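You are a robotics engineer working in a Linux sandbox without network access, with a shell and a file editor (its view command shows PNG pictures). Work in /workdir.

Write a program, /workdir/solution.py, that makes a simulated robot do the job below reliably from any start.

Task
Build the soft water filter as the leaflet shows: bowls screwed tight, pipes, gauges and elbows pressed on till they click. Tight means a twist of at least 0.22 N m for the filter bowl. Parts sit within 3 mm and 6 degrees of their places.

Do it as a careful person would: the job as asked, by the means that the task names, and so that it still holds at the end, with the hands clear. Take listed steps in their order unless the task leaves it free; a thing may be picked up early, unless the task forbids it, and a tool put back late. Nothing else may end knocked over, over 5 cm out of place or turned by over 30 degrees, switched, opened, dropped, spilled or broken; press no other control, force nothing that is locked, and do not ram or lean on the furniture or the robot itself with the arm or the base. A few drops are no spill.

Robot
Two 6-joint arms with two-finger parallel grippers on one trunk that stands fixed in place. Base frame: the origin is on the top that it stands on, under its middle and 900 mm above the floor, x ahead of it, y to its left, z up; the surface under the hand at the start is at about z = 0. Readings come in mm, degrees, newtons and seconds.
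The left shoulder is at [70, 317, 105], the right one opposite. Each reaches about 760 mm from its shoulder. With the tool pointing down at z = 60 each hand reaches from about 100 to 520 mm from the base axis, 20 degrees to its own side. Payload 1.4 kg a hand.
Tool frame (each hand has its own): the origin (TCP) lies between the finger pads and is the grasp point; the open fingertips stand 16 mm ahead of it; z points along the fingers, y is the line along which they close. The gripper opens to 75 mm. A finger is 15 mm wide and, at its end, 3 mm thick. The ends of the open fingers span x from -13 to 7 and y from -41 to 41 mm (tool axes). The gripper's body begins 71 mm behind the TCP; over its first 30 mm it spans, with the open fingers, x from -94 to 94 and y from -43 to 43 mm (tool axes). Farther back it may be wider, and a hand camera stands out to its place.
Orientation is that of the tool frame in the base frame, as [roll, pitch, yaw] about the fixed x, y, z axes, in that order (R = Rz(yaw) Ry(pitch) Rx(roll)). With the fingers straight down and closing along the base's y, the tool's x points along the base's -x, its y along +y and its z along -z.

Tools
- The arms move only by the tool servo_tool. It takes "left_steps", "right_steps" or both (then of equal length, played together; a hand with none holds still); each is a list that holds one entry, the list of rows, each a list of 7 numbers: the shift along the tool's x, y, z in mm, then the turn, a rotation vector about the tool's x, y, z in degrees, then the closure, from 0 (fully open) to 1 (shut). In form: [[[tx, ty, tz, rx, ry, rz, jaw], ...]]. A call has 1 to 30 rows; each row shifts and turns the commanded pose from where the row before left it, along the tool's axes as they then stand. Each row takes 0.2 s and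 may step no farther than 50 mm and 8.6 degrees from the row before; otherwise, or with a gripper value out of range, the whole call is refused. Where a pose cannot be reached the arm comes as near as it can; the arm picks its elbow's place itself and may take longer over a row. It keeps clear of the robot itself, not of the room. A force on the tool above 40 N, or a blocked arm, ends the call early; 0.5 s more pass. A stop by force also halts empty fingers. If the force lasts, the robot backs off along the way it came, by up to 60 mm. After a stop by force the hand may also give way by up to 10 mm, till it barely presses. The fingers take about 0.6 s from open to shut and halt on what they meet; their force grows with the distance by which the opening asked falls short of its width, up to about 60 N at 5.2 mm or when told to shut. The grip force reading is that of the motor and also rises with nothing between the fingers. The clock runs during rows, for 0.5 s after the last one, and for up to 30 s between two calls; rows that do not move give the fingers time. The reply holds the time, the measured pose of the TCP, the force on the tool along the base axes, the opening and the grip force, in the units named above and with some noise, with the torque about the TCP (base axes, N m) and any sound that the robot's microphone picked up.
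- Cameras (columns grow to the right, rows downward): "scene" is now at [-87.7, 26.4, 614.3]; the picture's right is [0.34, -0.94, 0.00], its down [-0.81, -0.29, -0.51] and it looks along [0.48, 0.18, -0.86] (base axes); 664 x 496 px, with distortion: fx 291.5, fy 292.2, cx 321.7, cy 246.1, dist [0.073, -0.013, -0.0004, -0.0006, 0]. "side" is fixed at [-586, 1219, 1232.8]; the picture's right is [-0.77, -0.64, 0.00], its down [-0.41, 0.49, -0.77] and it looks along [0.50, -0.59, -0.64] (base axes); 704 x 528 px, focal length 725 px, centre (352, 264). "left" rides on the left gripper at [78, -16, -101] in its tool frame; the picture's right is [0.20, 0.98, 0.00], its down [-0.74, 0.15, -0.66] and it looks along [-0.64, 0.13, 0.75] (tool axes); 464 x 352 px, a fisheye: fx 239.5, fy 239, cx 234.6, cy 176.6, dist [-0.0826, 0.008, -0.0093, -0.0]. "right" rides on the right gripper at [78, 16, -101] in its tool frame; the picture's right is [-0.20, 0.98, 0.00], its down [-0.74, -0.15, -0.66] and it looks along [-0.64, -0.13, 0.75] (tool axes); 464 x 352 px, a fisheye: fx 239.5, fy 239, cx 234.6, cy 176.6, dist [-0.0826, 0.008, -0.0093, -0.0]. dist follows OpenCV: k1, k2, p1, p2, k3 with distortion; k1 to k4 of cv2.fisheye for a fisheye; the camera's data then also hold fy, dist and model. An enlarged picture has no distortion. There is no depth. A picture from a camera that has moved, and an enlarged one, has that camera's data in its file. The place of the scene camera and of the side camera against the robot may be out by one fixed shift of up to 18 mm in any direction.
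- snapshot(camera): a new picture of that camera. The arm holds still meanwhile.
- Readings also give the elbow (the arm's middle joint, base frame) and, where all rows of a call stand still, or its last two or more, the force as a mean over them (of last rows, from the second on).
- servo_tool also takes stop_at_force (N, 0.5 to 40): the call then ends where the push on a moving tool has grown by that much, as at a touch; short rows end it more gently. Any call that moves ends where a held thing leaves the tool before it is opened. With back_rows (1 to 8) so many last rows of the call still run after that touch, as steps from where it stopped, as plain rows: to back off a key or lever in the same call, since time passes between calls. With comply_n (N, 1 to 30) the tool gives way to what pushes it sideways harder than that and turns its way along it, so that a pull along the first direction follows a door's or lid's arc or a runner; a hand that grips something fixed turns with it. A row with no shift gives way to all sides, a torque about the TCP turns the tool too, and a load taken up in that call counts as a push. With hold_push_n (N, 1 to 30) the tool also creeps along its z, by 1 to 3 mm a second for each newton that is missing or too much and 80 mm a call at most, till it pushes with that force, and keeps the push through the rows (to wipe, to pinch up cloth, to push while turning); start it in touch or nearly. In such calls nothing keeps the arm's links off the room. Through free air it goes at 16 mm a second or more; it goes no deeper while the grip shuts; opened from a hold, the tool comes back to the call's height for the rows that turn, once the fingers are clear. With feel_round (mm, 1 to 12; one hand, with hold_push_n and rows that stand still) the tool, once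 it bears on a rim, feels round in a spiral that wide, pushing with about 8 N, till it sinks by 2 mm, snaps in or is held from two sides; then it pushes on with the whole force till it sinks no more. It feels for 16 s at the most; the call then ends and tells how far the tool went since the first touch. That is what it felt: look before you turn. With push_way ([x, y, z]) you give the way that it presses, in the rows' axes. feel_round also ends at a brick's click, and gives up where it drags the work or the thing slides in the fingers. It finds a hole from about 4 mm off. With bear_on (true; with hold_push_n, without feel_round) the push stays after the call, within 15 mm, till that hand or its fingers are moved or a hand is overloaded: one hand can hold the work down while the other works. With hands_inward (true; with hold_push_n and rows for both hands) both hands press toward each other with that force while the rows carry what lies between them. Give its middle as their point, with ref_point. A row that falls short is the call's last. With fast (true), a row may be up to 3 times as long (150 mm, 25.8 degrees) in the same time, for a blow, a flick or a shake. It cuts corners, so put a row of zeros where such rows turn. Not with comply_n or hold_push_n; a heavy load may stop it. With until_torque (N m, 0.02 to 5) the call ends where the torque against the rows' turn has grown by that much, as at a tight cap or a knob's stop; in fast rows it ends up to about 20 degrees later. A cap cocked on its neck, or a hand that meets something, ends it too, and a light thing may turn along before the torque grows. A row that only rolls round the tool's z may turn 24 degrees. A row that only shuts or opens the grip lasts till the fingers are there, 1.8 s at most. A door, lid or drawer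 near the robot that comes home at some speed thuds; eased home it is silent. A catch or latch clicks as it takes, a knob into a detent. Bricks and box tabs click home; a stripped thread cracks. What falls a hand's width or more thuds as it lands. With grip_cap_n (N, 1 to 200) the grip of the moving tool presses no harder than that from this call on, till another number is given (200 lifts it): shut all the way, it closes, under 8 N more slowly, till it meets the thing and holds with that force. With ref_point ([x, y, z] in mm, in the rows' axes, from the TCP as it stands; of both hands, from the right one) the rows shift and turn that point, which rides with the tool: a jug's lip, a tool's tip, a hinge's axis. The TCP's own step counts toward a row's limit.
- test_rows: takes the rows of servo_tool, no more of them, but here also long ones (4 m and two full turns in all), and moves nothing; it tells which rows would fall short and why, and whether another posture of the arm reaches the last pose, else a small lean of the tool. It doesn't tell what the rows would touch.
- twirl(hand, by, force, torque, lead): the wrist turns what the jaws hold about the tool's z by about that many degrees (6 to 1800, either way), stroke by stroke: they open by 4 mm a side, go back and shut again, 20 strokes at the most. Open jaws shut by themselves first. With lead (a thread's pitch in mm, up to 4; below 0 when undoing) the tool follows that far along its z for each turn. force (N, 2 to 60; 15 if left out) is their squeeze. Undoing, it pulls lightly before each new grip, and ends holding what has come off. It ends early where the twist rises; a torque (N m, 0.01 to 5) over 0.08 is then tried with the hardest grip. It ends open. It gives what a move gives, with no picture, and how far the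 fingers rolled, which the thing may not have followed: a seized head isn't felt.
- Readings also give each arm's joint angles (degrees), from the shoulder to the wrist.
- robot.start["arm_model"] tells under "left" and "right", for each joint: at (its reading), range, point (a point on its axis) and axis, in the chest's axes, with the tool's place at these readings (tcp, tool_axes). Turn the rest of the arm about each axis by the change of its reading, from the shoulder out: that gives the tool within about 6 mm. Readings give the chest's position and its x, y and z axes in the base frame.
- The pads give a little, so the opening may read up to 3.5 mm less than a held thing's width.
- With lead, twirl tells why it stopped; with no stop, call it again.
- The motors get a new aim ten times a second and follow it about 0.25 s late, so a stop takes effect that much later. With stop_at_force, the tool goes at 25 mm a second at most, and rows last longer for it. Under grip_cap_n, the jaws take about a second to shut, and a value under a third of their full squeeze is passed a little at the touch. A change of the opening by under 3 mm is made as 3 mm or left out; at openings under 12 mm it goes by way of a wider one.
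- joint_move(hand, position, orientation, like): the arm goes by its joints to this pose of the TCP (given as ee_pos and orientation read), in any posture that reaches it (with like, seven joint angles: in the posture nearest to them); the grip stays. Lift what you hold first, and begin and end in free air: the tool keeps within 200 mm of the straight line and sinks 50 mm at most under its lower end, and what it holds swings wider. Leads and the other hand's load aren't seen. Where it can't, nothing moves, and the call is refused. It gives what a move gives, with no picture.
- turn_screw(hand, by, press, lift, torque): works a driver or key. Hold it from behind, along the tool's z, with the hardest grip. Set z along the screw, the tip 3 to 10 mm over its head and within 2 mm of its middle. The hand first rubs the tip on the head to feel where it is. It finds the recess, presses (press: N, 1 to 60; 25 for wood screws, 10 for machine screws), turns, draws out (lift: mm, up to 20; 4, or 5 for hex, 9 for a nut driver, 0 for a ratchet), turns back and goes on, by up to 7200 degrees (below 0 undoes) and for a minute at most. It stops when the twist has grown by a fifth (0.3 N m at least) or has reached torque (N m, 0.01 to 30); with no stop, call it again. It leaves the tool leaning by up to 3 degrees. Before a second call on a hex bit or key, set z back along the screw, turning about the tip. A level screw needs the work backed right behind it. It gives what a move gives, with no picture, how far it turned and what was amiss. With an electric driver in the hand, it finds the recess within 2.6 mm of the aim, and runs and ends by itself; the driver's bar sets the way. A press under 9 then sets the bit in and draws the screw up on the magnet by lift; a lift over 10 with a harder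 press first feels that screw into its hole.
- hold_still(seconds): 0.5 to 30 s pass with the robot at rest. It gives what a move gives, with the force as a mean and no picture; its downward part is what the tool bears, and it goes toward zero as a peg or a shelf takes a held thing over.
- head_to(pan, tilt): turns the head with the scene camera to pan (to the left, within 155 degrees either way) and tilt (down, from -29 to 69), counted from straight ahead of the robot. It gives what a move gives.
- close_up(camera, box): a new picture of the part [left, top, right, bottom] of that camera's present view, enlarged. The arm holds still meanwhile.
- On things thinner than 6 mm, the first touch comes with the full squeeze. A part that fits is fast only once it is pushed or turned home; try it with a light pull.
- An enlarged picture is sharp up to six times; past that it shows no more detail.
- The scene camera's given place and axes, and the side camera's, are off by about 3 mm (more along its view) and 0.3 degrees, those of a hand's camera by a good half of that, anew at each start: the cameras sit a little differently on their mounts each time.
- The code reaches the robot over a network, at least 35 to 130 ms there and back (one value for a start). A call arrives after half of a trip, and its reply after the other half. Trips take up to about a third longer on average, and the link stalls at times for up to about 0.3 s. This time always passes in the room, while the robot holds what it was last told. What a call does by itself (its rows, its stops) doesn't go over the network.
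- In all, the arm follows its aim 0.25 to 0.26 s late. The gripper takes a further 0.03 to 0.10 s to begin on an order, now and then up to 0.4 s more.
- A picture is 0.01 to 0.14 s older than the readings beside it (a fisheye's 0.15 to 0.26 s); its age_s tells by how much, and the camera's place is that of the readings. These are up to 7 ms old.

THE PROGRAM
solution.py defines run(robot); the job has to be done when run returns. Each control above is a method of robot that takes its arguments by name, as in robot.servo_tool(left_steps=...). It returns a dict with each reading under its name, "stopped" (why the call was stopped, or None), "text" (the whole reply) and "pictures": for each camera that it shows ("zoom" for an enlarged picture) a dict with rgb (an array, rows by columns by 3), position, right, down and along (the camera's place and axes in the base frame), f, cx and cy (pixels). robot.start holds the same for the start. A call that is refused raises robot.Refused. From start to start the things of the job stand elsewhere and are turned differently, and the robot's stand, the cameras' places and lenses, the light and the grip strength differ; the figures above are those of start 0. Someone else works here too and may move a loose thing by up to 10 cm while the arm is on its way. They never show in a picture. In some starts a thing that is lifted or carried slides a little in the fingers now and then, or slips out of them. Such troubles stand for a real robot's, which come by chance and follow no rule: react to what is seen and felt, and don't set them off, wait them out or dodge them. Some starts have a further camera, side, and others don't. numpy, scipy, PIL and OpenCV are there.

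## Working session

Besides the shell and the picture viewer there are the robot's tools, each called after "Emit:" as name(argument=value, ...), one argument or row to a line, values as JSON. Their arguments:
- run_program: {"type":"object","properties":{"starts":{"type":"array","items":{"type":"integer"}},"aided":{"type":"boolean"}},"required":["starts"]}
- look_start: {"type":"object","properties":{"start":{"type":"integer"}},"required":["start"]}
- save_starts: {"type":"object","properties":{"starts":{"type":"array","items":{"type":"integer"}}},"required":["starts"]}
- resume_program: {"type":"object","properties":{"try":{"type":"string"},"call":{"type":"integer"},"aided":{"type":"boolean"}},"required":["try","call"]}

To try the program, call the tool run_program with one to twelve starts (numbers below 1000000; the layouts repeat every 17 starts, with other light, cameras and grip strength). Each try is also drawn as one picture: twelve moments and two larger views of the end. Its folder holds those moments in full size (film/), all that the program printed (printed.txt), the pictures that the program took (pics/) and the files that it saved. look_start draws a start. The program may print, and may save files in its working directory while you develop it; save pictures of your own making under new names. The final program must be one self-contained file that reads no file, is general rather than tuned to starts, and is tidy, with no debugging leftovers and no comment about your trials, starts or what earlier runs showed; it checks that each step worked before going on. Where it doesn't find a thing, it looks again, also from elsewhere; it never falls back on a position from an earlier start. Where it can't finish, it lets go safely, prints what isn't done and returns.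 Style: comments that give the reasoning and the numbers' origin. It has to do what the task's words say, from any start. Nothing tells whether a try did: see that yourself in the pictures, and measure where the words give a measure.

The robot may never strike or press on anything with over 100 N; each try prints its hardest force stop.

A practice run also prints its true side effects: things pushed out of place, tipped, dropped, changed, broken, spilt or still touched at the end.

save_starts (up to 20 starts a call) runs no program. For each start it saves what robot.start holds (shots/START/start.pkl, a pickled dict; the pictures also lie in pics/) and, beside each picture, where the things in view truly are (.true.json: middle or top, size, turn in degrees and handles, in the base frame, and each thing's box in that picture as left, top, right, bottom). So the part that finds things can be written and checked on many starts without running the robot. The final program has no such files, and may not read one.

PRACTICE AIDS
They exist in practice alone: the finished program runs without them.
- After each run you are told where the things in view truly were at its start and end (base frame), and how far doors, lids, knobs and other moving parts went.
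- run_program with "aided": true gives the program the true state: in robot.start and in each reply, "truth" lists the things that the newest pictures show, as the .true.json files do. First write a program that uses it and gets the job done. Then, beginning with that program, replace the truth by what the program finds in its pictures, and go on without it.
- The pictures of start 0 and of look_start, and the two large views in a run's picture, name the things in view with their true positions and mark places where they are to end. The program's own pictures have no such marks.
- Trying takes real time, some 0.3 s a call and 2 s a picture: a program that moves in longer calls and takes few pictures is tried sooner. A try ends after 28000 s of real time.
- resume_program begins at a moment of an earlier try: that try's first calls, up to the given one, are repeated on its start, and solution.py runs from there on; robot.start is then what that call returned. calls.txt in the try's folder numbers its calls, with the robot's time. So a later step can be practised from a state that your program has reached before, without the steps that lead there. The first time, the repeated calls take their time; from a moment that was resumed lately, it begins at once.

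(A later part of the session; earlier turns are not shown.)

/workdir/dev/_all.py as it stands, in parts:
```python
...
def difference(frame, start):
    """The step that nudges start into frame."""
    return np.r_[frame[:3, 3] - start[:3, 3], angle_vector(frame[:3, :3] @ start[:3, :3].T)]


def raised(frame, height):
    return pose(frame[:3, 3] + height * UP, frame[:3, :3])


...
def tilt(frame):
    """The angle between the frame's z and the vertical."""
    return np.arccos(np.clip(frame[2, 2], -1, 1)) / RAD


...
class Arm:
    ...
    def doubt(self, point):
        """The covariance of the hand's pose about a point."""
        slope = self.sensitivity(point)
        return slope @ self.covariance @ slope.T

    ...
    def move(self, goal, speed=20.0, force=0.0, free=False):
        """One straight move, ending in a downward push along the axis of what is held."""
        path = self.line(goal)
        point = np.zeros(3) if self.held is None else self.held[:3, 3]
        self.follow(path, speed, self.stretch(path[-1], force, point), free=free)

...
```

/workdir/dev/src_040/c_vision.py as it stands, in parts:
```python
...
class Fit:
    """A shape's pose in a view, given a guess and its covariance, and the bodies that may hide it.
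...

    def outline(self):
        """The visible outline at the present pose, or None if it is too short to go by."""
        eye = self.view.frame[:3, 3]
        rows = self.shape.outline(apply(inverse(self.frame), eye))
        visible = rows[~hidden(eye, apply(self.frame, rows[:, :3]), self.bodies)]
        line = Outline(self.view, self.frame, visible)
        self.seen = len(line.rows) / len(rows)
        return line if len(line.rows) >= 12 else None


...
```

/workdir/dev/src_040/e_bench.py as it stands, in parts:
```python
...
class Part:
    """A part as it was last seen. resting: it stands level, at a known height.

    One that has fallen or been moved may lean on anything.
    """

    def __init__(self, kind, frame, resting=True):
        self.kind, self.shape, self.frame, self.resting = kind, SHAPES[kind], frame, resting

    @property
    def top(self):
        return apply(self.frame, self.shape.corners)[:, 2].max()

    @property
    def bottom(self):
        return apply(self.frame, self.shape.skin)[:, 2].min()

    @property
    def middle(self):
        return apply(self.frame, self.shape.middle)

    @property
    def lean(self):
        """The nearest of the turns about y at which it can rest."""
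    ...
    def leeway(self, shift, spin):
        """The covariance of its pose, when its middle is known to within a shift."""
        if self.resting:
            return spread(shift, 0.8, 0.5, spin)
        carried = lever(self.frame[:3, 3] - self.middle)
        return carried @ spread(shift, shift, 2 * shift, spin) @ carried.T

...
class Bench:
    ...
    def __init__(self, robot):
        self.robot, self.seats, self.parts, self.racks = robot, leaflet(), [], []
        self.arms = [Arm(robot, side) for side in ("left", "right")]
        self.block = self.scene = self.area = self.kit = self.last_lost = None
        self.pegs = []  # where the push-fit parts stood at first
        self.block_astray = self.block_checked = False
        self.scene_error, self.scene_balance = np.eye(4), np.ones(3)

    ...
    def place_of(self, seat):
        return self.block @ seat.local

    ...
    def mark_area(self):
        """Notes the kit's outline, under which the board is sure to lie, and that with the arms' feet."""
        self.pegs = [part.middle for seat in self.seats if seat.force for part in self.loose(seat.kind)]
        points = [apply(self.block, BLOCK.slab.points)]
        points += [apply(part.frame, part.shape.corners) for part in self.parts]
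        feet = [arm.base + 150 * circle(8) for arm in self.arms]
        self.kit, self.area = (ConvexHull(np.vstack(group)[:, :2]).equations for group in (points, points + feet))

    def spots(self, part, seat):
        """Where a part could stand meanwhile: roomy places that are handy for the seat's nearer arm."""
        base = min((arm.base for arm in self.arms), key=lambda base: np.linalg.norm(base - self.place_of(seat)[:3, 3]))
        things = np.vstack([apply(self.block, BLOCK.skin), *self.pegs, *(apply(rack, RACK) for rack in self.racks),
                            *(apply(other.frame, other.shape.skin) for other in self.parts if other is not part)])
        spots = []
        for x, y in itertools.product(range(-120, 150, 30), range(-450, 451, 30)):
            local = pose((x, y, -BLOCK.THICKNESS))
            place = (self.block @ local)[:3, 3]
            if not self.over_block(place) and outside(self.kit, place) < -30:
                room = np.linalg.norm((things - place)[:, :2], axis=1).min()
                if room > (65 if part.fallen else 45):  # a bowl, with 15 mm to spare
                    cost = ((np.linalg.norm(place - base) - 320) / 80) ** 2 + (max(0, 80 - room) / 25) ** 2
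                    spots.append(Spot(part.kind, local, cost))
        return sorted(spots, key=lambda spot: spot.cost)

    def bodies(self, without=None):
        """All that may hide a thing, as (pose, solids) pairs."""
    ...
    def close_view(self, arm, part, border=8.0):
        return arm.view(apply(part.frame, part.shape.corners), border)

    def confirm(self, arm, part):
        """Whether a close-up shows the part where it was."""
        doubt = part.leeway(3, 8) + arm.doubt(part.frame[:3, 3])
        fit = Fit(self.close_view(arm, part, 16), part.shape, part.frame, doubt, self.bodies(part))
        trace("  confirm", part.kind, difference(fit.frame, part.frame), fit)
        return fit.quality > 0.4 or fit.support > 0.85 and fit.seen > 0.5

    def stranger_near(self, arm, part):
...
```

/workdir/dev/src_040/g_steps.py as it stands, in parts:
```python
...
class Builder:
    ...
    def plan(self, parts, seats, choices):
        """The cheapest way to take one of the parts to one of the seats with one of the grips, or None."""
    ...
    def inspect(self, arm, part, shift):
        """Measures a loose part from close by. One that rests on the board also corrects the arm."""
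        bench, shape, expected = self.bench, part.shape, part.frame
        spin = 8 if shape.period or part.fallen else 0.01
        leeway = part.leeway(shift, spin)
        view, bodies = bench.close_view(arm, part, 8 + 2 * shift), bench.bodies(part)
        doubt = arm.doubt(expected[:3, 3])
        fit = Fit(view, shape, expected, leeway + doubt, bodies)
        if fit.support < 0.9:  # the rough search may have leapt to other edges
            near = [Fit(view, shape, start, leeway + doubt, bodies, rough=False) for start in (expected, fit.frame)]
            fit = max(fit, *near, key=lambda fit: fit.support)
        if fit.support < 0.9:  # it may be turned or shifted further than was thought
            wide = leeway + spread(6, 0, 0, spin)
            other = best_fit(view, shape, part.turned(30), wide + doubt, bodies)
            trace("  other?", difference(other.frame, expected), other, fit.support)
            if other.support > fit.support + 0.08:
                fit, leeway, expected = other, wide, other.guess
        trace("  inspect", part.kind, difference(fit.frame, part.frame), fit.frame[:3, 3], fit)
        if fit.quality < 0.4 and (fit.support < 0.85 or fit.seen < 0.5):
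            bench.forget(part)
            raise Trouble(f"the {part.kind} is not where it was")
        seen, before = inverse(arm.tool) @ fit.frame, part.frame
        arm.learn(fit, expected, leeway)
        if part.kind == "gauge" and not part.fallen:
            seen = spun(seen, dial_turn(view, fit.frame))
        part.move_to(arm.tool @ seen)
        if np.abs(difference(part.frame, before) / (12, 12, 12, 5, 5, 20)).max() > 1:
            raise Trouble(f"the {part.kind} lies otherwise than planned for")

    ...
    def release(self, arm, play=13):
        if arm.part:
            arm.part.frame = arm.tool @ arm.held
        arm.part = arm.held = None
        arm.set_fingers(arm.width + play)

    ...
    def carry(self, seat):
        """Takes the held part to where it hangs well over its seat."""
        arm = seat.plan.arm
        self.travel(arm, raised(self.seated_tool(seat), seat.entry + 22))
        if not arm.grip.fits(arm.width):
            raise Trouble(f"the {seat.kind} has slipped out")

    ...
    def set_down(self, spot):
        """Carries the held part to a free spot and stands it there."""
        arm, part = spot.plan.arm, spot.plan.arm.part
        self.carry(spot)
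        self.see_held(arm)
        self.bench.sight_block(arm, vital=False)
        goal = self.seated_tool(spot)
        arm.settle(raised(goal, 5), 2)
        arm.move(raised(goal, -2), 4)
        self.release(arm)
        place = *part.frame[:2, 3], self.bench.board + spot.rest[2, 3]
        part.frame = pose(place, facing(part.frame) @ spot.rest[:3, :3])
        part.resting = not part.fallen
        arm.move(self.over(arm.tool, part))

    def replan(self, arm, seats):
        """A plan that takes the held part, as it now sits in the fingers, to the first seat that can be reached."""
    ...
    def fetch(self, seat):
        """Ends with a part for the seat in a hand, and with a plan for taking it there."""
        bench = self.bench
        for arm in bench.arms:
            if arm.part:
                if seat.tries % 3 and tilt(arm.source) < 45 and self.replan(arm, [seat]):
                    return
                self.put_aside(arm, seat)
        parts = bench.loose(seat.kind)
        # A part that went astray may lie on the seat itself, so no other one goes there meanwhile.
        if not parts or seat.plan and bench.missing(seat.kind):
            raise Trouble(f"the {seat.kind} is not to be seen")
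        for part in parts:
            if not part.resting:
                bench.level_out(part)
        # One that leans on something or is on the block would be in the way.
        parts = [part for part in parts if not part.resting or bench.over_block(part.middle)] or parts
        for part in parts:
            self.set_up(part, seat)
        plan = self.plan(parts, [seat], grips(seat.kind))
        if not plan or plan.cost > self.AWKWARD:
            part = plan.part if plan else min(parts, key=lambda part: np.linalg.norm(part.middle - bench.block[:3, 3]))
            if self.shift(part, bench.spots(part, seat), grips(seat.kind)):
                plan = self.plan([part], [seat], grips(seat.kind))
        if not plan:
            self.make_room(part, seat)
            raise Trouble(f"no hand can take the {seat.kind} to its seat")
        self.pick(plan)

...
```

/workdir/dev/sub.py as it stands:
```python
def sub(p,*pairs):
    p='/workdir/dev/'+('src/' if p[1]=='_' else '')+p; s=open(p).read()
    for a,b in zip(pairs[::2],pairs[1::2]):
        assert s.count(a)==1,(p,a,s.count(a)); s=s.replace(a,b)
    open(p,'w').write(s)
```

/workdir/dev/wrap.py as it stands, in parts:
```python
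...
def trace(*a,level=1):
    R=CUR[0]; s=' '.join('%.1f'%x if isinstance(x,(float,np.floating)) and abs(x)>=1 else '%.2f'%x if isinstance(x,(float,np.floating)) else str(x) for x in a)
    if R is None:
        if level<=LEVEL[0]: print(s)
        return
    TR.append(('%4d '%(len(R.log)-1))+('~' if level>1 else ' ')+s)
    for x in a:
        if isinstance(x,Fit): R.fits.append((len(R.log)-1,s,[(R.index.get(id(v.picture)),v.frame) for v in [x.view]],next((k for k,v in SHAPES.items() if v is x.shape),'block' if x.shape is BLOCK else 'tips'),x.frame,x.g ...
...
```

```bash
cd /workdir/dev; cat > ed.py <<'E'
from sub import sub
sub('e_bench.py','''        doubt = part.leeway(3, 8) + arm.doubt(part.frame[:3, 3])
        fit = Fit(self.close_view(arm, part, 16), part.shape, part.frame, doubt, self.bodies(part))
        trace("  confirm", part.kind, difference(fit.frame, part.frame), fit)
        return fit.quality > 0.4 or fit.support > 0.85 and fit.seen > 0.5
''','''        view, doubt = self.close_view(arm, part, 16), part.leeway(3, 8) + arm.doubt(part.frame[:3, 3])
        fits = [Fit(view, part.shape, part.frame, doubt, self.bodies(part), rough) for rough in (True, False)]
        trace("  confirm", part.kind, difference(fits[0].frame, part.frame), *fits)
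        return any(fit.convincing for fit in fits)
''','''        self.pegs = []  # where the push-fit parts stood at first
''','''        self.shunned = []  # where nothing is put aside: the push-fit parts' pegs, and spots that failed
''','''        self.pegs = [part.middle''','''        self.shunned = [part.middle''','''*self.pegs, ''','''*self.shunned, ''')
sub('c_vision.py','''    def outline(self):
        """The visible outline at the present''','''    @property
    def convincing(self):
        """Whether the thing is there. In its empty place the quality stays under 0.15."""
        return self.quality > 0.4 or self.support > 0.85 and self.seen > 0.5

    def outline(self):
        """The visible outline at the present''')
sub('g_steps.py','''        if fit.quality < 0.4 and (fit.support < 0.85 or fit.seen < 0.5):
''','''        if not fit.convincing:
''','''        arm, part = spot.plan.arm, spot.plan.arm.part
        self.carry(spot)
''','''        arm, part = spot.plan.arm, spot.plan.arm.part
        self.bench.shunned.append(self.bench.place_of(spot)[:3, 3])  # till it has proved to be free
        self.carry(spot)
''','''        arm.move(raised(goal, -2), 4)
        self.release(arm)
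''','''        arm.move(raised(goal, -2), 4)
        self.bench.shunned.pop()
        self.release(arm)
''','''                if seat.tries % 3 and tilt(arm.source) < 45 and self.replan(arm, [seat]):
                    return
''','''                usable = arm.part.kind == seat.kind and tilt(arm.source) < 45
                if usable and seat.tries % 3 and self.replan(arm, [seat]):  # each third try takes a new grip
                    return
''')
E
python3 ed.py; sed -i 's/b\.pegs/b.shunned/' e15.py; grep -n "pegs" src/*.py e1*.py; cat e12.py; cat b.sh; cat wrap.py
```

```text
src/e_bench.py:120:        self.shunned = []  # where nothing is put aside: the push-fit parts' pegs, and spots that failed
src/e_bench.py:283:        return cv2.erode(foreign.astype(np.uint8), np.ones((4, 4))).any()  # pegs and racks are under 12 mm wide
# drops every part once, about 110 mm into its carry
Builder.ATTEMPTS=7
DROP=[None]; DONE=set(); RNG=[None]
_send=Arm.send
def send(s,rows,lag,**o):
    hit=False
    if DROP[0] is not None and s.part:
        rows=[list(r) for r in rows]
        for r in rows:
            DROP[0]-=np.linalg.norm(r[:3])
            if DROP[0]<0: r[6]=max(0,1-(s.grip.width+12)/75); hit=True
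    _send(s,rows,lag,**o)
    if hit: DROP[0]=None; trace('DROPPED',s.part.kind); raise Trouble('dropped')
Arm.send=send
_carry=Builder.carry
def carry(s,seat):
    if not isinstance(seat,Spot) and seat.name not in DONE and WHICH(seat):
        DONE.add(seat.name); DROP[0]=RNG[0].uniform(60,220)
    _carry(s,seat); DROP[0]=None
Builder.carry=carry
WHICH=lambda seat: RNG[0].random()<(0.15 if seat.kind=='bowl' else 0.25 if 'cartridge' in seat.kind else 0.75 if seat.kind=='gauge' else 0.4)
def screw(s,seat): seat.fast=True
Builder.screw=screw
_review=Builder.review
def review(s,seat,arm):
    h=_review(s,seat,arm)
    if seat.kind=='bowl': seat.part.frame=raised(s.bench.place_of(seat),h); return 0
    return h
Builder.review=review
def main(R):
    RNG[0]=np.random.default_rng(int(R.start['pictures']['scene']['rgb'].sum()))
    B=Builder(R); B.prepare()
    for seat in B.bench.seats:
        checkpoint(B,seat.name); B.work_on(seat)
        if not seat.done: B.withdraw(); checkpoint(B,'failed '+seat.name)
        if not seat.done and any(map(B.bench.missing,SHAPES)): break
        if not seat.done:
            for p in B.bench.loose(seat.kind):
                if not p.resting: p.kind="junk"; JUNK.append(seat.kind)
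    B.withdraw(); print('undone',[s.name for s in B.bench.seats if not s.done])
JUNK=[]; _missing=Bench.missing
Bench.missing=lambda s,k: max(0,_missing(s,k)-JUNK.count(k))
#!/bin/bash
cd /workdir/dev; cat src/*.py wrap.py $1 > ../solution.py; python3 -m py_compile ../solution.py

# ---- dev wrapper
import pickle, time, traceback
np.set_printoptions(precision=1,suppress=True,linewidth=220)
Fit.__str__=lambda f:'s%.2f c%.2f v%.2f q%.2f n%d'%(f.support,f.colour,f.seen,f.quality,f.count)
TR=[]; CUR=[None]; LEVEL=[1]
def trace(*a,level=1):
    R=CUR[0]; s=' '.join('%.1f'%x if isinstance(x,(float,np.floating)) and abs(x)>=1 else '%.2f'%x if isinstance(x,(float,np.floating)) else str(x) for x in a)
    if R is None:
        if level<=LEVEL[0]: print(s)
        return
    TR.append(('%4d '%(len(R.log)-1))+('~' if level>1 else ' ')+s)
    for x in a:
        if isinstance(x,Fit): R.fits.append((len(R.log)-1,s,[(R.index.get(id(v.picture)),v.frame) for v in [x.view]],next((k for k,v in SHAPES.items() if v is x.shape),'block' if x.shape is BLOCK else 'tips'),x.frame,x.guess,x.prior,[(fr,next((k for k,v in ALLSOL().items() if v is so),'palm')) for fr,so in x.bodies]))
def ALLSOL(): return {**{k:v.solids for k,v in SHAPES.items()},'block':BLOCK.solids,'finger':FINGER_SOLIDS}
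_init=Fit.__init__
def _finit(s,views,shape,guess,covariance,*a,**k): s.prior=covariance; _init(s,views,shape,guess,covariance,*a,**k)
Fit.__init__=_finit
class Logger:
    def __init__(s,robot): s._r=robot; s.start=robot.start; s.Refused=robot.Refused; s.log=[('start',{},robot.start,{})]; s.fits=[]; s.index={}; CUR[0]=s
    def __getattr__(s,name):
        def f(**k):
            r=getattr(s._r,name)(**k); s.log.append((name,k,r,{}))
            for c,p in r.get('pictures',{}).items(): s.index[id(p)]=(len(s.log)-1,c)
            extra=[l for l in r['text'].split('\n') if not l.startswith(('left_','right_','chest','head pan','clock','left joints','right joints')) and 'times; it has' not in l and l!='taken']
            if extra or r.get('stopped'): trace('   !',name,r.get('stopped'),extra)
            return r
        return f
    def note(s,**k): s.log[-1][3].update(k)
    def save(s):
        for e in s.log:
            for p in e[2].get('pictures',{}).values():
                if 'rgb' in p: p['png']=cv2.imencode('.jpg',p.pop('rgb'),[cv2.IMWRITE_JPEG_QUALITY,97,cv2.IMWRITE_JPEG_SAMPLING_FACTOR,cv2.IMWRITE_JPEG_SAMPLING_FACTOR_444])[1]
        pickle.dump(s.log,open('log.pkl','wb')); pickle.dump(s.fits,open('fits.pkl','wb')); open('trace.txt','w').write('\n'.join(TR)+'\n')
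_print=print
def print(*a):
    _print(*a)
    if CUR[0]: trace('#',*a)
_run=globals().get('run')
def run(robot):
    R=Logger(robot); t=time.process_time()
    try: (globals().get('main') or _run)(R)
    except Exception: traceback.print_exc(); trace(traceback.format_exc())
    _print('cpu %.0f'%(time.process_time()-t)); R.save()
import io
def _named(): return {**{'s_'+k:v for k,v in SHAPES.items()},'BLOCK':BLOCK}
def checkpoint(B,tag,*extra):
    R=CUR[0]; ids={id(v):k for k,v in _named().items()}; ids[id(R)]='robot'; ids[id(R.start)]='start'
    ids.update({id(v):'c_'+k for k,v in globals().items() if isinstance(v,type) and v.__module__==__name__})
    class P(pickle.Pickler):
        def persistent_id(s,o): return ids.get(id(o)) or ('img' if isinstance(o,np.ndarray) and o.size>100000 and o.ndim==3 else None)
    n=len(R.log)-1+getattr(R,'_first',0) if '_first' in R.__dict__ else len(R.log)-1
    P(open('ck_%s.pkl'%tag.replace(' ','_'),'wb')).dump((n,B,*extra)); trace('  checkpoint',tag,n)
def restore(R,run,tag):
    import glob
    class U(pickle.Unpickler):
        def persistent_load(s,k): return R if k=='robot' else R.start if k=='start' else np.zeros((352,464,3),np.uint8) if k=='img' else globals()[k[2:]] if k[:2]=='c_' else _named()[k]
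    o=U(open(glob.glob('/workdir/runs/%s/ck_%s.pkl'%(run,tag.replace(' ','_')))[0],'rb')).load(); R._first=o[0]; return o[1] if len(o)==2 else o[1:]
```

```bash
cd /workdir/dev; cat e8.py; ./b.sh e8.py; cp -r src src_041
```

```text
Builder.ATTEMPTS=4
```

Emit:
run_program(
  starts=[100,101,102,103,104,105,106,107,108,109,110,111],
)

```text
start 100: the program ran to its end; ended at 2030 s after 1131 calls; force stops 0; side effects: none; picture: runs/041_start100/film.png
truly, at the start (base frame, mm): filter block middle [335.0, 180.0, 35.0], turned -90.0 degrees; sealing ring middle [340.0, -155.0, 19.0], turned -90.0 degrees; sediment cartridge middle [350.0, 480.0, 47.0], turned -90.0 degrees; sealing ring middle [340.0, -240.0, 19.0], turned -90.0 degrees; carbon cartridge middle [350.0, 565.0, 47.0], turned -90.0 degrees; sealing ring middle [440.0, -240.0, 19.0], turned -90.0 degrees; resin cartridge middle [350.0, 395.0, 47.0], turned -90.0 degrees; filter bowl middle [445.0, 395.0, 55.0], turned -90.0 degrees; filter bowl middle [445.0, 480.0, 55.0], turned -90.0 degrees; filter bowl middle [445.0, 565.0, 55.0], turned -90.0 degrees; inlet elbow middle [250.0, 558.0, 26.0], turned -90.0 degrees; outlet elbow middle [250.0, -238.0, 26.0], turned -90.0 degrees; pressure gauge middle [250.0, 480.0, 27.0], turned -90.0 degrees; link pipe middle [250.0, 402.0, 25.0], turned -90.0 degrees; pressure gauge middle [250.0, -160.0, 27.0], turned -90.0 degrees; link pipe middle [440.0, -150.0, 25.0], turned -90.0 degrees
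truly, at the end (base frame, mm): filter block middle [335.0, 181.0, 35.0], turned -90.0 degrees; sealing ring middle [367.0, 271.0, 42.0], turned -19.0 degrees; sediment cartridge middle [367.0, 270.0, 77.0], turned -135.0 degrees; sealing ring middle [366.0, 180.0, 42.0], turned -44.0 degrees; carbon cartridge middle [367.0, 180.0, 77.0], turned -120.0 degrees; sealing ring middle [366.0, 90.0, 42.0], turned -18.0 degrees; resin cartridge middle [366.0, 90.0, 77.0], turned -151.0 degrees; filter bowl middle [367.0, 90.0, 90.0], turned -115.0 degrees; filter bowl middle [367.0, 180.0, 90.0], turned -120.0 degrees; filter bowl middle [367.0, 270.0, 90.0], turned -159.0 degrees; inlet elbow middle [289.0, 328.0, 56.0], turned -90.0 degrees; outlet elbow middle [289.0, 33.0, 56.0], turned -90.0 degrees; pressure gauge middle [289.0, 83.0, 57.0], turned -91.0 degrees; link pipe middle [289.0, 225.0, 55.0], turned -90.0 degrees; pressure gauge middle [289.0, 279.0, 57.0], turned -92.0 degrees; link pipe middle [289.0, 137.0, 55.0], turned -90.0 degrees
The filter is built.
cpu 354

start 101: the program ran to its end; ended at 2020 s after 1152 calls; force stops 0; side effects: none; picture: runs/041_start101/film.png
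truly, at the start (base frame, mm): filter block middle [300.0, 187.0, 35.0], turned -92.0 degrees; sealing ring middle [295.0, -148.0, 19.0], turned -92.0 degrees; sediment cartridge middle [324.0, 486.0, 47.0], turned -92.0 degrees; sealing ring middle [292.0, -233.0, 19.0], turned -92.0 degrees; carbon cartridge middle [327.0, 571.0, 47.0], turned -92.0 degrees; sealing ring middle [392.0, -236.0, 19.0], turned -92.0 degrees; resin cartridge middle [321.0, 401.0, 47.0], turned -92.0 degrees; filter bowl middle [416.0, 398.0, 55.0], turned -92.0 degrees; filter bowl middle [419.0, 483.0, 55.0], turned -92.0 degrees; filter bowl middle [422.0, 568.0, 55.0], turned -92.0 degrees; inlet elbow middle [227.0, 567.0, 26.0], turned -92.0 degrees; outlet elbow middle [202.0, -228.0, 26.0], turned -92.0 degrees; pressure gauge middle [224.0, 489.0, 27.0], turned -92.0 degrees; link pipe middle [222.0, 411.0, 25.0], turned -92.0 degrees; pressure gauge middle [204.0, -150.0, 27.0], turned -92.0 degrees; link pipe middle [395.0, -146.0, 25.0], turned -92.0 degrees
truly, at the end (base frame, mm): filter block middle [300.0, 187.0, 35.0], turned -92.0 degrees; sealing ring middle [334.0, 277.0, 42.0], turned -16.0 degrees; sediment cartridge middle [335.0, 276.0, 77.0], turned -122.0 degrees; sealing ring middle [333.0, 185.0, 42.0], turned -53.0 degrees; carbon cartridge middle [332.0, 186.0, 77.0], turned -107.0 degrees; sealing ring middle [329.0, 96.0, 42.0], turned -16.0 degrees; resin cartridge middle [329.0, 97.0, 77.0], turned -152.0 degrees; filter bowl middle [329.0, 96.0, 90.0], turned -137.0 degrees; filter bowl middle [332.0, 186.0, 90.0], turned -130.0 degrees; filter bowl middle [335.0, 276.0, 90.0], turned -135.0 degrees; inlet elbow middle [259.0, 336.0, 56.0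], turned -92.0 degrees; outlet elbow middle [250.0, 41.0, 56.0], turned -91.0 degrees; pressure gauge middle [251.0, 91.0, 57.0], turned -93.0 degrees; link pipe middle [256.0, 233.0, 55.0], turned -91.0 degrees; pressure gauge middle [258.0, 287.0, 57.0], turned -92.0 degrees; link pipe middle [253.0, 145.0, 55.0], turned -92.0 degrees
The filter is built.
cpu 386

start 102: the program ran to its end; ended at 2092 s after 1210 calls; force stops 0; side effects: none; picture: runs/041_start102/film.png
truly, at the start (base frame, mm): filter block middle [301.0, 186.0, 35.0], turned -89.0 degrees; sealing ring middle [312.0, -148.0, 19.0], turned -89.0 degrees; sediment cartridge middle [310.0, 487.0, 47.0], turned -89.0 degrees; sealing ring middle [313.0, -233.0, 19.0], turned -89.0 degrees; carbon cartridge middle [308.0, 572.0, 47.0], turned -89.0 degrees; sealing ring middle [413.0, -232.0, 19.0], turned -89.0 degrees; resin cartridge middle [312.0, 402.0, 47.0], turned -89.0 degrees; filter bowl middle [407.0, 403.0, 55.0], turned -89.0 degrees; filter bowl middle [405.0, 488.0, 55.0], turned -89.0 degrees; filter bowl middle [403.0, 573.0, 55.0], turned -89.0 degrees; inlet elbow middle [209.0, 562.0, 26.0], turned -89.0 degrees; outlet elbow middle [223.0, -233.0, 26.0], turned -89.0 degrees; pressure gauge middle [210.0, 485.0, 27.0], turned -89.0 degrees; link pipe middle [211.0, 407.0, 25.0], turned -89.0 degrees; pressure gauge middle [222.0, -155.0, 27.0], turned -89.0 degrees; link pipe middle [412.0, -142.0, 25.0], turned -89.0 degrees
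truly, at the end (base frame, mm): filter block middle [301.0, 187.0, 35.0], turned -89.0 degrees; sealing ring middle [331.0, 278.0, 42.0], turned -12.0 degrees; sediment cartridge middle [332.0, 278.0, 77.0], turned -104.0 degrees; sealing ring middle [333.0, 187.0, 42.0], turned -59.0 degrees; carbon cartridge middle [333.0, 188.0, 77.0], turned -119.0 degrees; sealing ring middle [334.0, 98.0, 42.0], turned -15.0 degrees; resin cartridge middle [335.0, 98.0, 77.0], turned -149.0 degrees; filter bowl middle [333.0, 188.0, 90.0], turned -125.0 degrees; filter bowl middle [335.0, 98.0, 90.0], turned -159.0 degrees; filter bowl middle [332.0, 278.0, 90.0], turned -129.0 degrees; inlet elbow middle [253.0, 334.0, 56.0], turned -89.0 degrees; outlet elbow middle [258.0, 39.0, 56.0], turned -89.0 degrees; pressure gauge middle [257.0, 88.0, 57.0], turned -89.0 degrees; link pipe middle [254.0, 230.0, 55.0], turned -89.0 degrees; pressure gauge middle [254.0, 284.0, 57.0], turned -89.0 degrees; link pipe middle [256.0, 142.0, 55.0], turned -89.0 degrees
carbon cartridge: something has come to stand beside the carbon cartridge
The filter is built.
cpu 391

start 103: the program ran to its end; ended at 2204 s after 1221 calls; force stops 0; side effects: none; picture: runs/041_start103/film.png
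truly, at the start (base frame, mm): filter block middle [331.0, 182.0, 35.0], turned -90.0 degrees; sealing ring middle [335.0, -153.0, 19.0], turned -90.0 degrees; sediment cartridge middle [346.0, 482.0, 47.0], turned -90.0 degrees; sealing ring middle [335.0, -238.0, 19.0], turned -90.0 degrees; carbon cartridge middle [346.0, 567.0, 47.0], turned -90.0 degrees; sealing ring middle [435.0, -238.0, 19.0], turned -90.0 degrees; resin cartridge middle [346.0, 397.0, 47.0], turned -90.0 degrees; filter bowl middle [441.0, 397.0, 55.0], turned -90.0 degrees; filter bowl middle [441.0, 482.0, 55.0], turned -90.0 degrees; filter bowl middle [441.0, 567.0, 55.0], turned -90.0 degrees; inlet elbow middle [246.0, 560.0, 26.0], turned -90.0 degrees; outlet elbow middle [245.0, -235.0, 26.0], turned -90.0 degrees; pressure gauge middle [246.0, 482.0, 27.0], turned -90.0 degrees; link pipe middle [246.0, 404.0, 25.0], turned -90.0 degrees; pressure gauge middle [245.0, -158.0, 27.0], turned -90.0 degrees; link pipe middle [435.0, -148.0, 25.0], turned -90.0 degrees
truly, at the end (base frame, mm): filter block middle [330.0, 183.0, 35.0], turned -90.0 degrees; sealing ring middle [362.0, 272.0, 42.0], turned -17.0 degrees; sediment cartridge middle [363.0, 273.0, 77.0], turned -129.0 degrees; sealing ring middle [362.0, 183.0, 42.0], turned -28.0 degrees; carbon cartridge middle [362.0, 183.0, 77.0], turned -120.0 degrees; sealing ring middle [361.0, 93.0, 42.0], turned -17.0 degrees; resin cartridge middle [362.0, 93.0, 77.0], turned -150.0 degrees; filter bowl middle [362.0, 183.0, 90.0], turned -120.0 degrees; filter bowl middle [362.0, 93.0, 90.0], turned -120.0 degrees; filter bowl middle [362.0, 273.0, 90.0], turned -133.0 degrees; inlet elbow middle [285.0, 331.0, 56.0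], turned -90.0 degrees; outlet elbow middle [284.0, 36.0, 56.0], turned -90.0 degrees; pressure gauge middle [284.0, 85.0, 57.0], turned -90.0 degrees; link pipe middle [284.0, 227.0, 55.0], turned -90.0 degrees; pressure gauge middle [285.0, 281.0, 57.0], turned -91.0 degrees; link pipe middle [284.0, 139.0, 55.0], turned 90.0 degrees
second link pipe: the right arm was stopped: stopped in row 8 (right hand): the held thing left the tool; the commanded pose is now the measured one
The filter is built.
cpu 419

start 104: the program ran to its end; ended at 1943 s after 1074 calls; force stops 0; side effects: none; picture: runs/041_start104/film.png
truly, at the start (base frame, mm): filter block middle [326.0, 192.0, 35.0], turned -90.0 degrees; sealing ring middle [330.0, -143.0, 19.0], turned -90.0 degrees; sediment cartridge middle [343.0, 492.0, 47.0], turned -90.0 degrees; sealing ring middle [329.0, -228.0, 19.0], turned -90.0 degrees; carbon cartridge middle [343.0, 577.0, 47.0], turned -90.0 degrees; sealing ring middle [429.0, -228.0, 19.0], turned -90.0 degrees; resin cartridge middle [342.0, 407.0, 47.0], turned -90.0 degrees; filter bowl middle [437.0, 407.0, 55.0], turned -90.0 degrees; filter bowl middle [438.0, 492.0, 55.0], turned -90.0 degrees; filter bowl middle [438.0, 577.0, 55.0], turned -90.0 degrees; inlet elbow middle [243.0, 570.0, 26.0], turned -90.0 degrees; outlet elbow middle [239.0, -225.0, 26.0], turned -90.0 degrees; pressure gauge middle [243.0, 493.0, 27.0], turned -90.0 degrees; link pipe middle [242.0, 415.0, 25.0], turned -90.0 degrees; pressure gauge middle [240.0, -147.0, 27.0], turned -90.0 degrees; link pipe middle [430.0, -138.0, 25.0], turned -90.0 degrees
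truly, at the end (base frame, mm): filter block middle [326.0, 193.0, 35.0], turned -90.0 degrees; sealing ring middle [359.0, 282.0, 42.0], turned -18.0 degrees; sediment cartridge middle [359.0, 283.0, 77.0], turned -120.0 degrees; sealing ring middle [360.0, 193.0, 42.0], turned -63.0 degrees; carbon cartridge middle [357.0, 193.0, 77.0], turned -105.0 degrees; sealing ring middle [357.0, 102.0, 42.0], turned -16.0 degrees; resin cartridge middle [357.0, 103.0, 77.0], turned -135.0 degrees; filter bowl middle [358.0, 103.0, 90.0], turned -154.0 degrees; filter bowl middle [358.0, 193.0, 90.0], turned -115.0 degrees; filter bowl middle [359.0, 283.0, 90.0], turned -131.0 degrees; inlet elbow middle [281.0, 341.0, 56.0], turned -90.0 degrees; outlet elbow middle [279.0, 46.0, 56.0], turned -90.0 degrees; pressure gauge middle [280.0, 95.0, 57.0], turned -90.0 degrees; link pipe middle [280.0, 237.0, 55.0], turned -90.0 degrees; pressure gauge middle [281.0, 291.0, 57.0], turned -91.0 degrees; link pipe middle [280.0, 149.0, 55.0], turned -90.0 degrees
resin bowl: the bowl is not where it was
The filter is built.
cpu 388

start 105: the program ran to its end; ended at 2037 s after 1110 calls; force stops 0; side effects: none; picture: runs/041_start105/film.png
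truly, at the start (base frame, mm): filter block middle [335.0, 180.0, 35.0], turned -90.0 degrees; sealing ring middle [340.0, -155.0, 19.0], turned -90.0 degrees; sediment cartridge middle [350.0, 480.0, 47.0], turned -90.0 degrees; sealing ring middle [340.0, -240.0, 19.0], turned -90.0 degrees; carbon cartridge middle [350.0, 565.0, 47.0], turned -90.0 degrees; sealing ring middle [440.0, -240.0, 19.0], turned -90.0 degrees; resin cartridge middle [350.0, 395.0, 47.0], turned -90.0 degrees; filter bowl middle [445.0, 395.0, 55.0], turned -90.0 degrees; filter bowl middle [445.0, 480.0, 55.0], turned -90.0 degrees; filter bowl middle [445.0, 565.0, 55.0], turned -90.0 degrees; inlet elbow middle [250.0, 558.0, 26.0], turned -90.0 degrees; outlet elbow middle [250.0, -238.0, 26.0], turned -90.0 degrees; pressure gauge middle [250.0, 480.0, 27.0], turned -90.0 degrees; link pipe middle [250.0, 402.0, 25.0], turned -90.0 degrees; pressure gauge middle [250.0, -160.0, 27.0], turned -90.0 degrees; link pipe middle [440.0, -150.0, 25.0], turned -90.0 degrees
truly, at the end (base frame, mm): filter block middle [336.0, 181.0, 35.0], turned -90.0 degrees; sealing ring middle [368.0, 272.0, 42.0], turned -15.0 degrees; sediment cartridge middle [368.0, 271.0, 77.0], turned -120.0 degrees; sealing ring middle [369.0, 180.0, 42.0], turned -44.0 degrees; carbon cartridge middle [367.0, 181.0, 77.0], turned -120.0 degrees; sealing ring middle [367.0, 91.0, 42.0], turned -15.0 degrees; resin cartridge middle [368.0, 90.0, 77.0], turned -135.0 degrees; filter bowl middle [368.0, 91.0, 90.0], turned -112.0 degrees; filter bowl middle [368.0, 181.0, 90.0], turned -120.0 degrees; filter bowl middle [368.0, 271.0, 90.0], turned -150.0 degrees; inlet elbow middle [290.0, 329.0, 56.0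], turned -90.0 degrees; outlet elbow middle [290.0, 34.0, 56.0], turned -90.0 degrees; pressure gauge middle [290.0, 83.0, 57.0], turned -90.0 degrees; link pipe middle [290.0, 225.0, 55.0], turned -90.0 degrees; pressure gauge middle [290.0, 279.0, 57.0], turned -89.0 degrees; link pipe middle [290.0, 137.0, 55.0], turned -90.0 degrees
The filter is built.
cpu 363

start 106: the program ran to its end; ended at 1999 s after 1095 calls; force stops 0; side effects: none; picture: runs/041_start106/film.png
truly, at the start (base frame, mm): filter block middle [335.0, 180.0, 35.0], turned -90.0 degrees; sealing ring middle [340.0, -155.0, 19.0], turned -90.0 degrees; sediment cartridge middle [350.0, 480.0, 47.0], turned -90.0 degrees; sealing ring middle [340.0, -240.0, 19.0], turned -90.0 degrees; carbon cartridge middle [350.0, 565.0, 47.0], turned -90.0 degrees; sealing ring middle [440.0, -240.0, 19.0], turned -90.0 degrees; resin cartridge middle [350.0, 395.0, 47.0], turned -90.0 degrees; filter bowl middle [445.0, 395.0, 55.0], turned -90.0 degrees; filter bowl middle [445.0, 480.0, 55.0], turned -90.0 degrees; filter bowl middle [445.0, 565.0, 55.0], turned -90.0 degrees; inlet elbow middle [250.0, 558.0, 26.0], turned -90.0 degrees; outlet elbow middle [250.0, -238.0, 26.0], turned -90.0 degrees; pressure gauge middle [250.0, 480.0, 27.0], turned -90.0 degrees; link pipe middle [250.0, 402.0, 25.0], turned -90.0 degrees; pressure gauge middle [250.0, -160.0, 27.0], turned -90.0 degrees; link pipe middle [440.0, -150.0, 25.0], turned -90.0 degrees
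truly, at the end (base frame, mm): filter block middle [335.0, 181.0, 35.0], turned -90.0 degrees; sealing ring middle [367.0, 271.0, 42.0], turned -15.0 degrees; sediment cartridge middle [367.0, 270.0, 77.0], turned -120.0 degrees; sealing ring middle [368.0, 180.0, 42.0], turned -44.0 degrees; carbon cartridge middle [367.0, 180.0, 77.0], turned -105.0 degrees; sealing ring middle [366.0, 91.0, 42.0], turned -18.0 degrees; resin cartridge middle [367.0, 90.0, 77.0], turned -135.0 degrees; filter bowl middle [367.0, 180.0, 90.0], turned -119.0 degrees; filter bowl middle [367.0, 90.0, 90.0], turned -120.0 degrees; filter bowl middle [367.0, 270.0, 90.0], turned -135.0 degrees; inlet elbow middle [289.0, 328.0, 56.0], turned -90.0 degrees; outlet elbow middle [289.0, 33.0, 56.0], turned -90.0 degrees; pressure gauge middle [289.0, 83.0, 57.0], turned -91.0 degrees; link pipe middle [289.0, 225.0, 55.0], turned -90.0 degrees; pressure gauge middle [289.0, 279.0, 57.0], turned -92.0 degrees; link pipe middle [289.0, 137.0, 55.0], turned -90.0 degrees
truly, parts that move: starch trigger turns from 0 (shut) to 20 (open) degrees: -0 at the start, -0 to -0 on the way, -0 at the end
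The filter is built.
cpu 367

start 107: the program ran to its end; ended at 1889 s after 1068 calls; force stops 0; side effects: none; picture: runs/041_start107/film.png
truly, at the start (base frame, mm): filter block middle [319.0, 191.0, 35.0], turned -90.0 degrees; sealing ring middle [324.0, -144.0, 19.0], turned -90.0 degrees; sediment cartridge middle [334.0, 491.0, 47.0], turned -90.0 degrees; sealing ring middle [324.0, -229.0, 19.0], turned -90.0 degrees; carbon cartridge middle [334.0, 576.0, 47.0], turned -90.0 degrees; sealing ring middle [424.0, -229.0, 19.0], turned -90.0 degrees; resin cartridge middle [334.0, 406.0, 47.0], turned -90.0 degrees; filter bowl middle [429.0, 406.0, 55.0], turned -90.0 degrees; filter bowl middle [429.0, 491.0, 55.0], turned -90.0 degrees; filter bowl middle [429.0, 576.0, 55.0], turned -90.0 degrees; inlet elbow middle [234.0, 568.0, 26.0], turned -90.0 degrees; outlet elbow middle [234.0, -227.0, 26.0], turned -90.0 degrees; pressure gauge middle [234.0, 491.0, 27.0], turned -90.0 degrees; link pipe middle [234.0, 413.0, 25.0], turned -90.0 degrees; pressure gauge middle [234.0, -149.0, 27.0], turned -90.0 degrees; link pipe middle [424.0, -139.0, 25.0], turned -90.0 degrees
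truly, at the end (base frame, mm): filter block middle [320.0, 192.0, 35.0], turned -90.0 degrees; sealing ring middle [351.0, 282.0, 42.0], turned -15.0 degrees; sediment cartridge middle [352.0, 282.0, 77.0], turned -120.0 degrees; sealing ring middle [353.0, 191.0, 42.0], turned -59.0 degrees; carbon cartridge middle [351.0, 192.0, 77.0], turned -105.0 degrees; sealing ring middle [351.0, 102.0, 42.0], turned -15.0 degrees; resin cartridge middle [351.0, 101.0, 77.0], turned -150.0 degrees; filter bowl middle [352.0, 102.0, 90.0], turned -117.0 degrees; filter bowl middle [352.0, 192.0, 90.0], turned -114.0 degrees; filter bowl middle [352.0, 282.0, 90.0], turned -135.0 degrees; inlet elbow middle [274.0, 339.0, 56.0], turned -90.0 degrees; outlet elbow middle [274.0, 44.0, 56.0], turned -90.0 degrees; pressure gauge middle [274.0, 94.0, 57.0], turned -90.0 degrees; link pipe middle [274.0, 236.0, 55.0], turned -90.0 degrees; pressure gauge middle [274.0, 290.0, 57.0], turned -89.0 degrees; link pipe middle [274.0, 148.0, 55.0], turned -90.0 degrees
The filter is built.
cpu 372

start 108: the program ran to its end; ended at 1937 s after 1078 calls; force stops 0; side effects: none; picture: runs/041_start108/film.png
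truly, at the start (base frame, mm): filter block middle [335.0, 180.0, 35.0], turned -90.0 degrees; sealing ring middle [340.0, -155.0, 19.0], turned -90.0 degrees; sediment cartridge middle [350.0, 480.0, 47.0], turned -90.0 degrees; sealing ring middle [340.0, -240.0, 19.0], turned -90.0 degrees; carbon cartridge middle [350.0, 565.0, 47.0], turned -90.0 degrees; sealing ring middle [440.0, -240.0, 19.0], turned -90.0 degrees; resin cartridge middle [350.0, 395.0, 47.0], turned -90.0 degrees; filter bowl middle [445.0, 395.0, 55.0], turned -90.0 degrees; filter bowl middle [445.0, 480.0, 55.0], turned -90.0 degrees; filter bowl middle [445.0, 565.0, 55.0], turned -90.0 degrees; inlet elbow middle [250.0, 558.0, 26.0], turned -90.0 degrees; outlet elbow middle [250.0, -238.0, 26.0], turned -90.0 degrees; pressure gauge middle [250.0, 480.0, 27.0], turned -90.0 degrees; link pipe middle [250.0, 402.0, 25.0], turned -90.0 degrees; pressure gauge middle [250.0, -160.0, 27.0], turned -90.0 degrees; link pipe middle [440.0, -150.0, 25.0], turned -90.0 degrees
truly, at the end (base frame, mm): filter block middle [335.0, 180.0, 35.0], turned -90.0 degrees; sealing ring middle [366.0, 271.0, 42.0], turned -11.0 degrees; sediment cartridge middle [368.0, 270.0, 77.0], turned -120.0 degrees; sealing ring middle [368.0, 180.0, 42.0], turned -30.0 degrees; carbon cartridge middle [367.0, 180.0, 77.0], turned -120.0 degrees; sealing ring middle [366.0, 90.0, 42.0], turned -14.0 degrees; resin cartridge middle [368.0, 90.0, 77.0], turned -136.0 degrees; filter bowl middle [367.0, 180.0, 90.0], turned -120.0 degrees; filter bowl middle [367.0, 90.0, 90.0], turned -113.0 degrees; filter bowl middle [367.0, 270.0, 90.0], turned -135.0 degrees; inlet elbow middle [289.0, 328.0, 56.0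], turned -90.0 degrees; outlet elbow middle [289.0, 33.0, 56.0], turned -90.0 degrees; pressure gauge middle [289.0, 82.0, 57.0], turned -90.0 degrees; link pipe middle [289.0, 224.0, 55.0], turned -90.0 degrees; pressure gauge middle [289.0, 278.0, 57.0], turned -91.0 degrees; link pipe middle [289.0, 136.0, 55.0], turned -90.0 degrees
The filter is built.
cpu 371

start 109: the program ran to its end; ended at 2004 s after 1121 calls; force stops 0; side effects: none; picture: runs/041_start109/film.png
truly, at the start (base frame, mm): filter block middle [293.0, 188.0, 35.0], turned -91.0 degrees; sealing ring middle [291.0, -147.0, 19.0], turned -91.0 degrees; sediment cartridge middle [314.0, 487.0, 47.0], turned -91.0 degrees; sealing ring middle [289.0, -232.0, 19.0], turned -91.0 degrees; carbon cartridge middle [316.0, 572.0, 47.0], turned -91.0 degrees; sealing ring middle [389.0, -235.0, 19.0], turned -91.0 degrees; resin cartridge middle [313.0, 402.0, 47.0], turned -91.0 degrees; filter bowl middle [408.0, 400.0, 55.0], turned -91.0 degrees; filter bowl middle [409.0, 485.0, 55.0], turned -91.0 degrees; filter bowl middle [411.0, 570.0, 55.0], turned -91.0 degrees; inlet elbow middle [216.0, 567.0, 26.0], turned -91.0 degrees; outlet elbow middle [199.0, -228.0, 26.0], turned -91.0 degrees; pressure gauge middle [214.0, 489.0, 27.0], turned -91.0 degrees; link pipe middle [213.0, 411.0, 25.0], turned -91.0 degrees; pressure gauge middle [201.0, -151.0, 27.0], turned -91.0 degrees; link pipe middle [391.0, -145.0, 25.0], turned -91.0 degrees
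truly, at the end (base frame, mm): filter block middle [294.0, 188.0, 35.0], turned -91.0 degrees; sealing ring middle [328.0, 278.0, 42.0], turned -12.0 degrees; sediment cartridge middle [328.0, 278.0, 77.0], turned -136.0 degrees; sealing ring middle [327.0, 189.0, 42.0], turned -34.0 degrees; carbon cartridge middle [327.0, 187.0, 77.0], turned -106.0 degrees; sealing ring middle [324.0, 98.0, 42.0], turned -19.0 degrees; resin cartridge middle [324.0, 98.0, 77.0], turned -151.0 degrees; filter bowl middle [325.0, 98.0, 90.0], turned -127.0 degrees; filter bowl middle [326.0, 188.0, 90.0], turned -121.0 degrees; filter bowl middle [328.0, 278.0, 90.0], turned -131.0 degrees; inlet elbow middle [252.0, 337.0, 56.0], turned -91.0 degrees; outlet elbow middle [246.0, 42.0, 56.0], turned -91.0 degrees; pressure gauge middle [246.0, 91.0, 57.0], turned -91.0 degrees; link pipe middle [249.0, 233.0, 55.0], turned -91.0 degrees; pressure gauge middle [250.0, 287.0, 57.0], turned -91.0 degrees; link pipe middle [248.0, 145.0, 55.0], turned -91.0 degrees
carbon sealing ring: something has come to stand beside the ring
The filter is built.
cpu 431

start 110: the program ran to its end; ended at 2011 s after 1135 calls; force stops 0; side effects: none; picture: runs/041_start110/film.png
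truly, at the start (base frame, mm): filter block middle [307.0, 188.0, 35.0], turned -90.0 degrees; sealing ring middle [312.0, -147.0, 19.0], turned -90.0 degrees; sediment cartridge middle [322.0, 488.0, 47.0], turned -90.0 degrees; sealing ring middle [312.0, -232.0, 19.0], turned -90.0 degrees; carbon cartridge middle [322.0, 573.0, 47.0], turned -90.0 degrees; sealing ring middle [412.0, -232.0, 19.0], turned -90.0 degrees; resin cartridge middle [322.0, 403.0, 47.0], turned -90.0 degrees; filter bowl middle [417.0, 403.0, 55.0], turned -90.0 degrees; filter bowl middle [417.0, 488.0, 55.0], turned -90.0 degrees; filter bowl middle [417.0, 573.0, 55.0], turned -90.0 degrees; inlet elbow middle [222.0, 565.0, 26.0], turned -90.0 degrees; outlet elbow middle [222.0, -230.0, 26.0], turned -90.0 degrees; pressure gauge middle [222.0, 488.0, 27.0], turned -90.0 degrees; link pipe middle [222.0, 410.0, 25.0], turned -90.0 degrees; pressure gauge middle [222.0, -152.0, 27.0], turned -90.0 degrees; link pipe middle [412.0, -142.0, 25.0], turned -90.0 degrees
truly, at the end (base frame, mm): filter block middle [308.0, 188.0, 35.0], turned -90.0 degrees; sealing ring middle [339.0, 279.0, 42.0], turned -14.0 degrees; sediment cartridge middle [340.0, 279.0, 77.0], turned -135.0 degrees; sealing ring middle [340.0, 188.0, 42.0], turned -79.0 degrees; carbon cartridge middle [339.0, 188.0, 77.0], turned -120.0 degrees; sealing ring middle [339.0, 98.0, 42.0], turned -15.0 degrees; resin cartridge middle [340.0, 98.0, 77.0], turned -150.0 degrees; filter bowl middle [340.0, 189.0, 90.0], turned -115.0 degrees; filter bowl middle [340.0, 99.0, 90.0], turned -131.0 degrees; filter bowl middle [340.0, 279.0, 90.0], turned -161.0 degrees; inlet elbow middle [262.0, 336.0, 56.0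], turned -90.0 degrees; outlet elbow middle [262.0, 41.0, 56.0], turned -90.0 degrees; pressure gauge middle [262.0, 90.0, 57.0], turned -89.0 degrees; link pipe middle [262.0, 232.0, 55.0], turned -90.0 degrees; pressure gauge middle [262.0, 286.0, 57.0], turned -90.0 degrees; link pipe middle [262.0, 144.0, 55.0], turned -90.0 degrees
The filter is built.
cpu 390

start 111: the program ran to its end; ended at 2142 s after 1196 calls; force stops 0; side effects: none; picture: runs/041_start111/film.png
truly, at the start (base frame, mm): filter block middle [327.0, 187.0, 35.0], turned -89.0 degrees; sealing ring middle [334.0, -148.0, 19.0], turned -89.0 degrees; sediment cartridge middle [339.0, 487.0, 47.0], turned -89.0 degrees; sealing ring middle [335.0, -233.0, 19.0], turned -89.0 degrees; carbon cartridge middle [338.0, 572.0, 47.0], turned -89.0 degrees; sealing ring middle [435.0, -232.0, 19.0], turned -89.0 degrees; resin cartridge middle [340.0, 402.0, 47.0], turned -89.0 degrees; filter bowl middle [435.0, 403.0, 55.0], turned -89.0 degrees; filter bowl middle [434.0, 488.0, 55.0], turned -89.0 degrees; filter bowl middle [433.0, 573.0, 55.0], turned -89.0 degrees; inlet elbow middle [238.0, 564.0, 26.0], turned -89.0 degrees; outlet elbow middle [245.0, -231.0, 26.0], turned -89.0 degrees; pressure gauge middle [239.0, 486.0, 27.0], turned -89.0 degrees; link pipe middle [240.0, 408.0, 25.0], turned -89.0 degrees; pressure gauge middle [245.0, -154.0, 27.0], turned -89.0 degrees; link pipe middle [434.0, -142.0, 25.0], turned -89.0 degrees
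truly, at the end (base frame, mm): filter block middle [327.0, 188.0, 35.0], turned -90.0 degrees; sealing ring middle [359.0, 279.0, 42.0], turned -15.0 degrees; sediment cartridge middle [359.0, 278.0, 77.0], turned -120.0 degrees; sealing ring middle [360.0, 186.0, 42.0], turned -60.0 degrees; carbon cartridge middle [359.0, 188.0, 77.0], turned -104.0 degrees; sealing ring middle [359.0, 97.0, 42.0], turned -17.0 degrees; resin cartridge middle [360.0, 98.0, 77.0], turned -136.0 degrees; filter bowl middle [360.0, 98.0, 90.0], turned -128.0 degrees; filter bowl middle [359.0, 188.0, 90.0], turned -115.0 degrees; filter bowl middle [359.0, 278.0, 90.0], turned -130.0 degrees; inlet elbow middle [280.0, 335.0, 56.0], turned -89.0 degrees; outlet elbow middle [283.0, 40.0, 56.0], turned -89.0 degrees; pressure gauge middle [282.0, 89.0, 57.0], turned -88.0 degrees; link pipe middle [281.0, 231.0, 55.0], turned -90.0 degrees; pressure gauge middle [281.0, 285.0, 57.0], turned -92.0 degrees; link pipe middle [282.0, 143.0, 55.0], turned -90.0 degrees
inlet elbow: the left arm was stopped: stopped in row 9 (left hand): the held thing left the tool; the commanded pose is now the measured one
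The filter is built.
cpu 379
```

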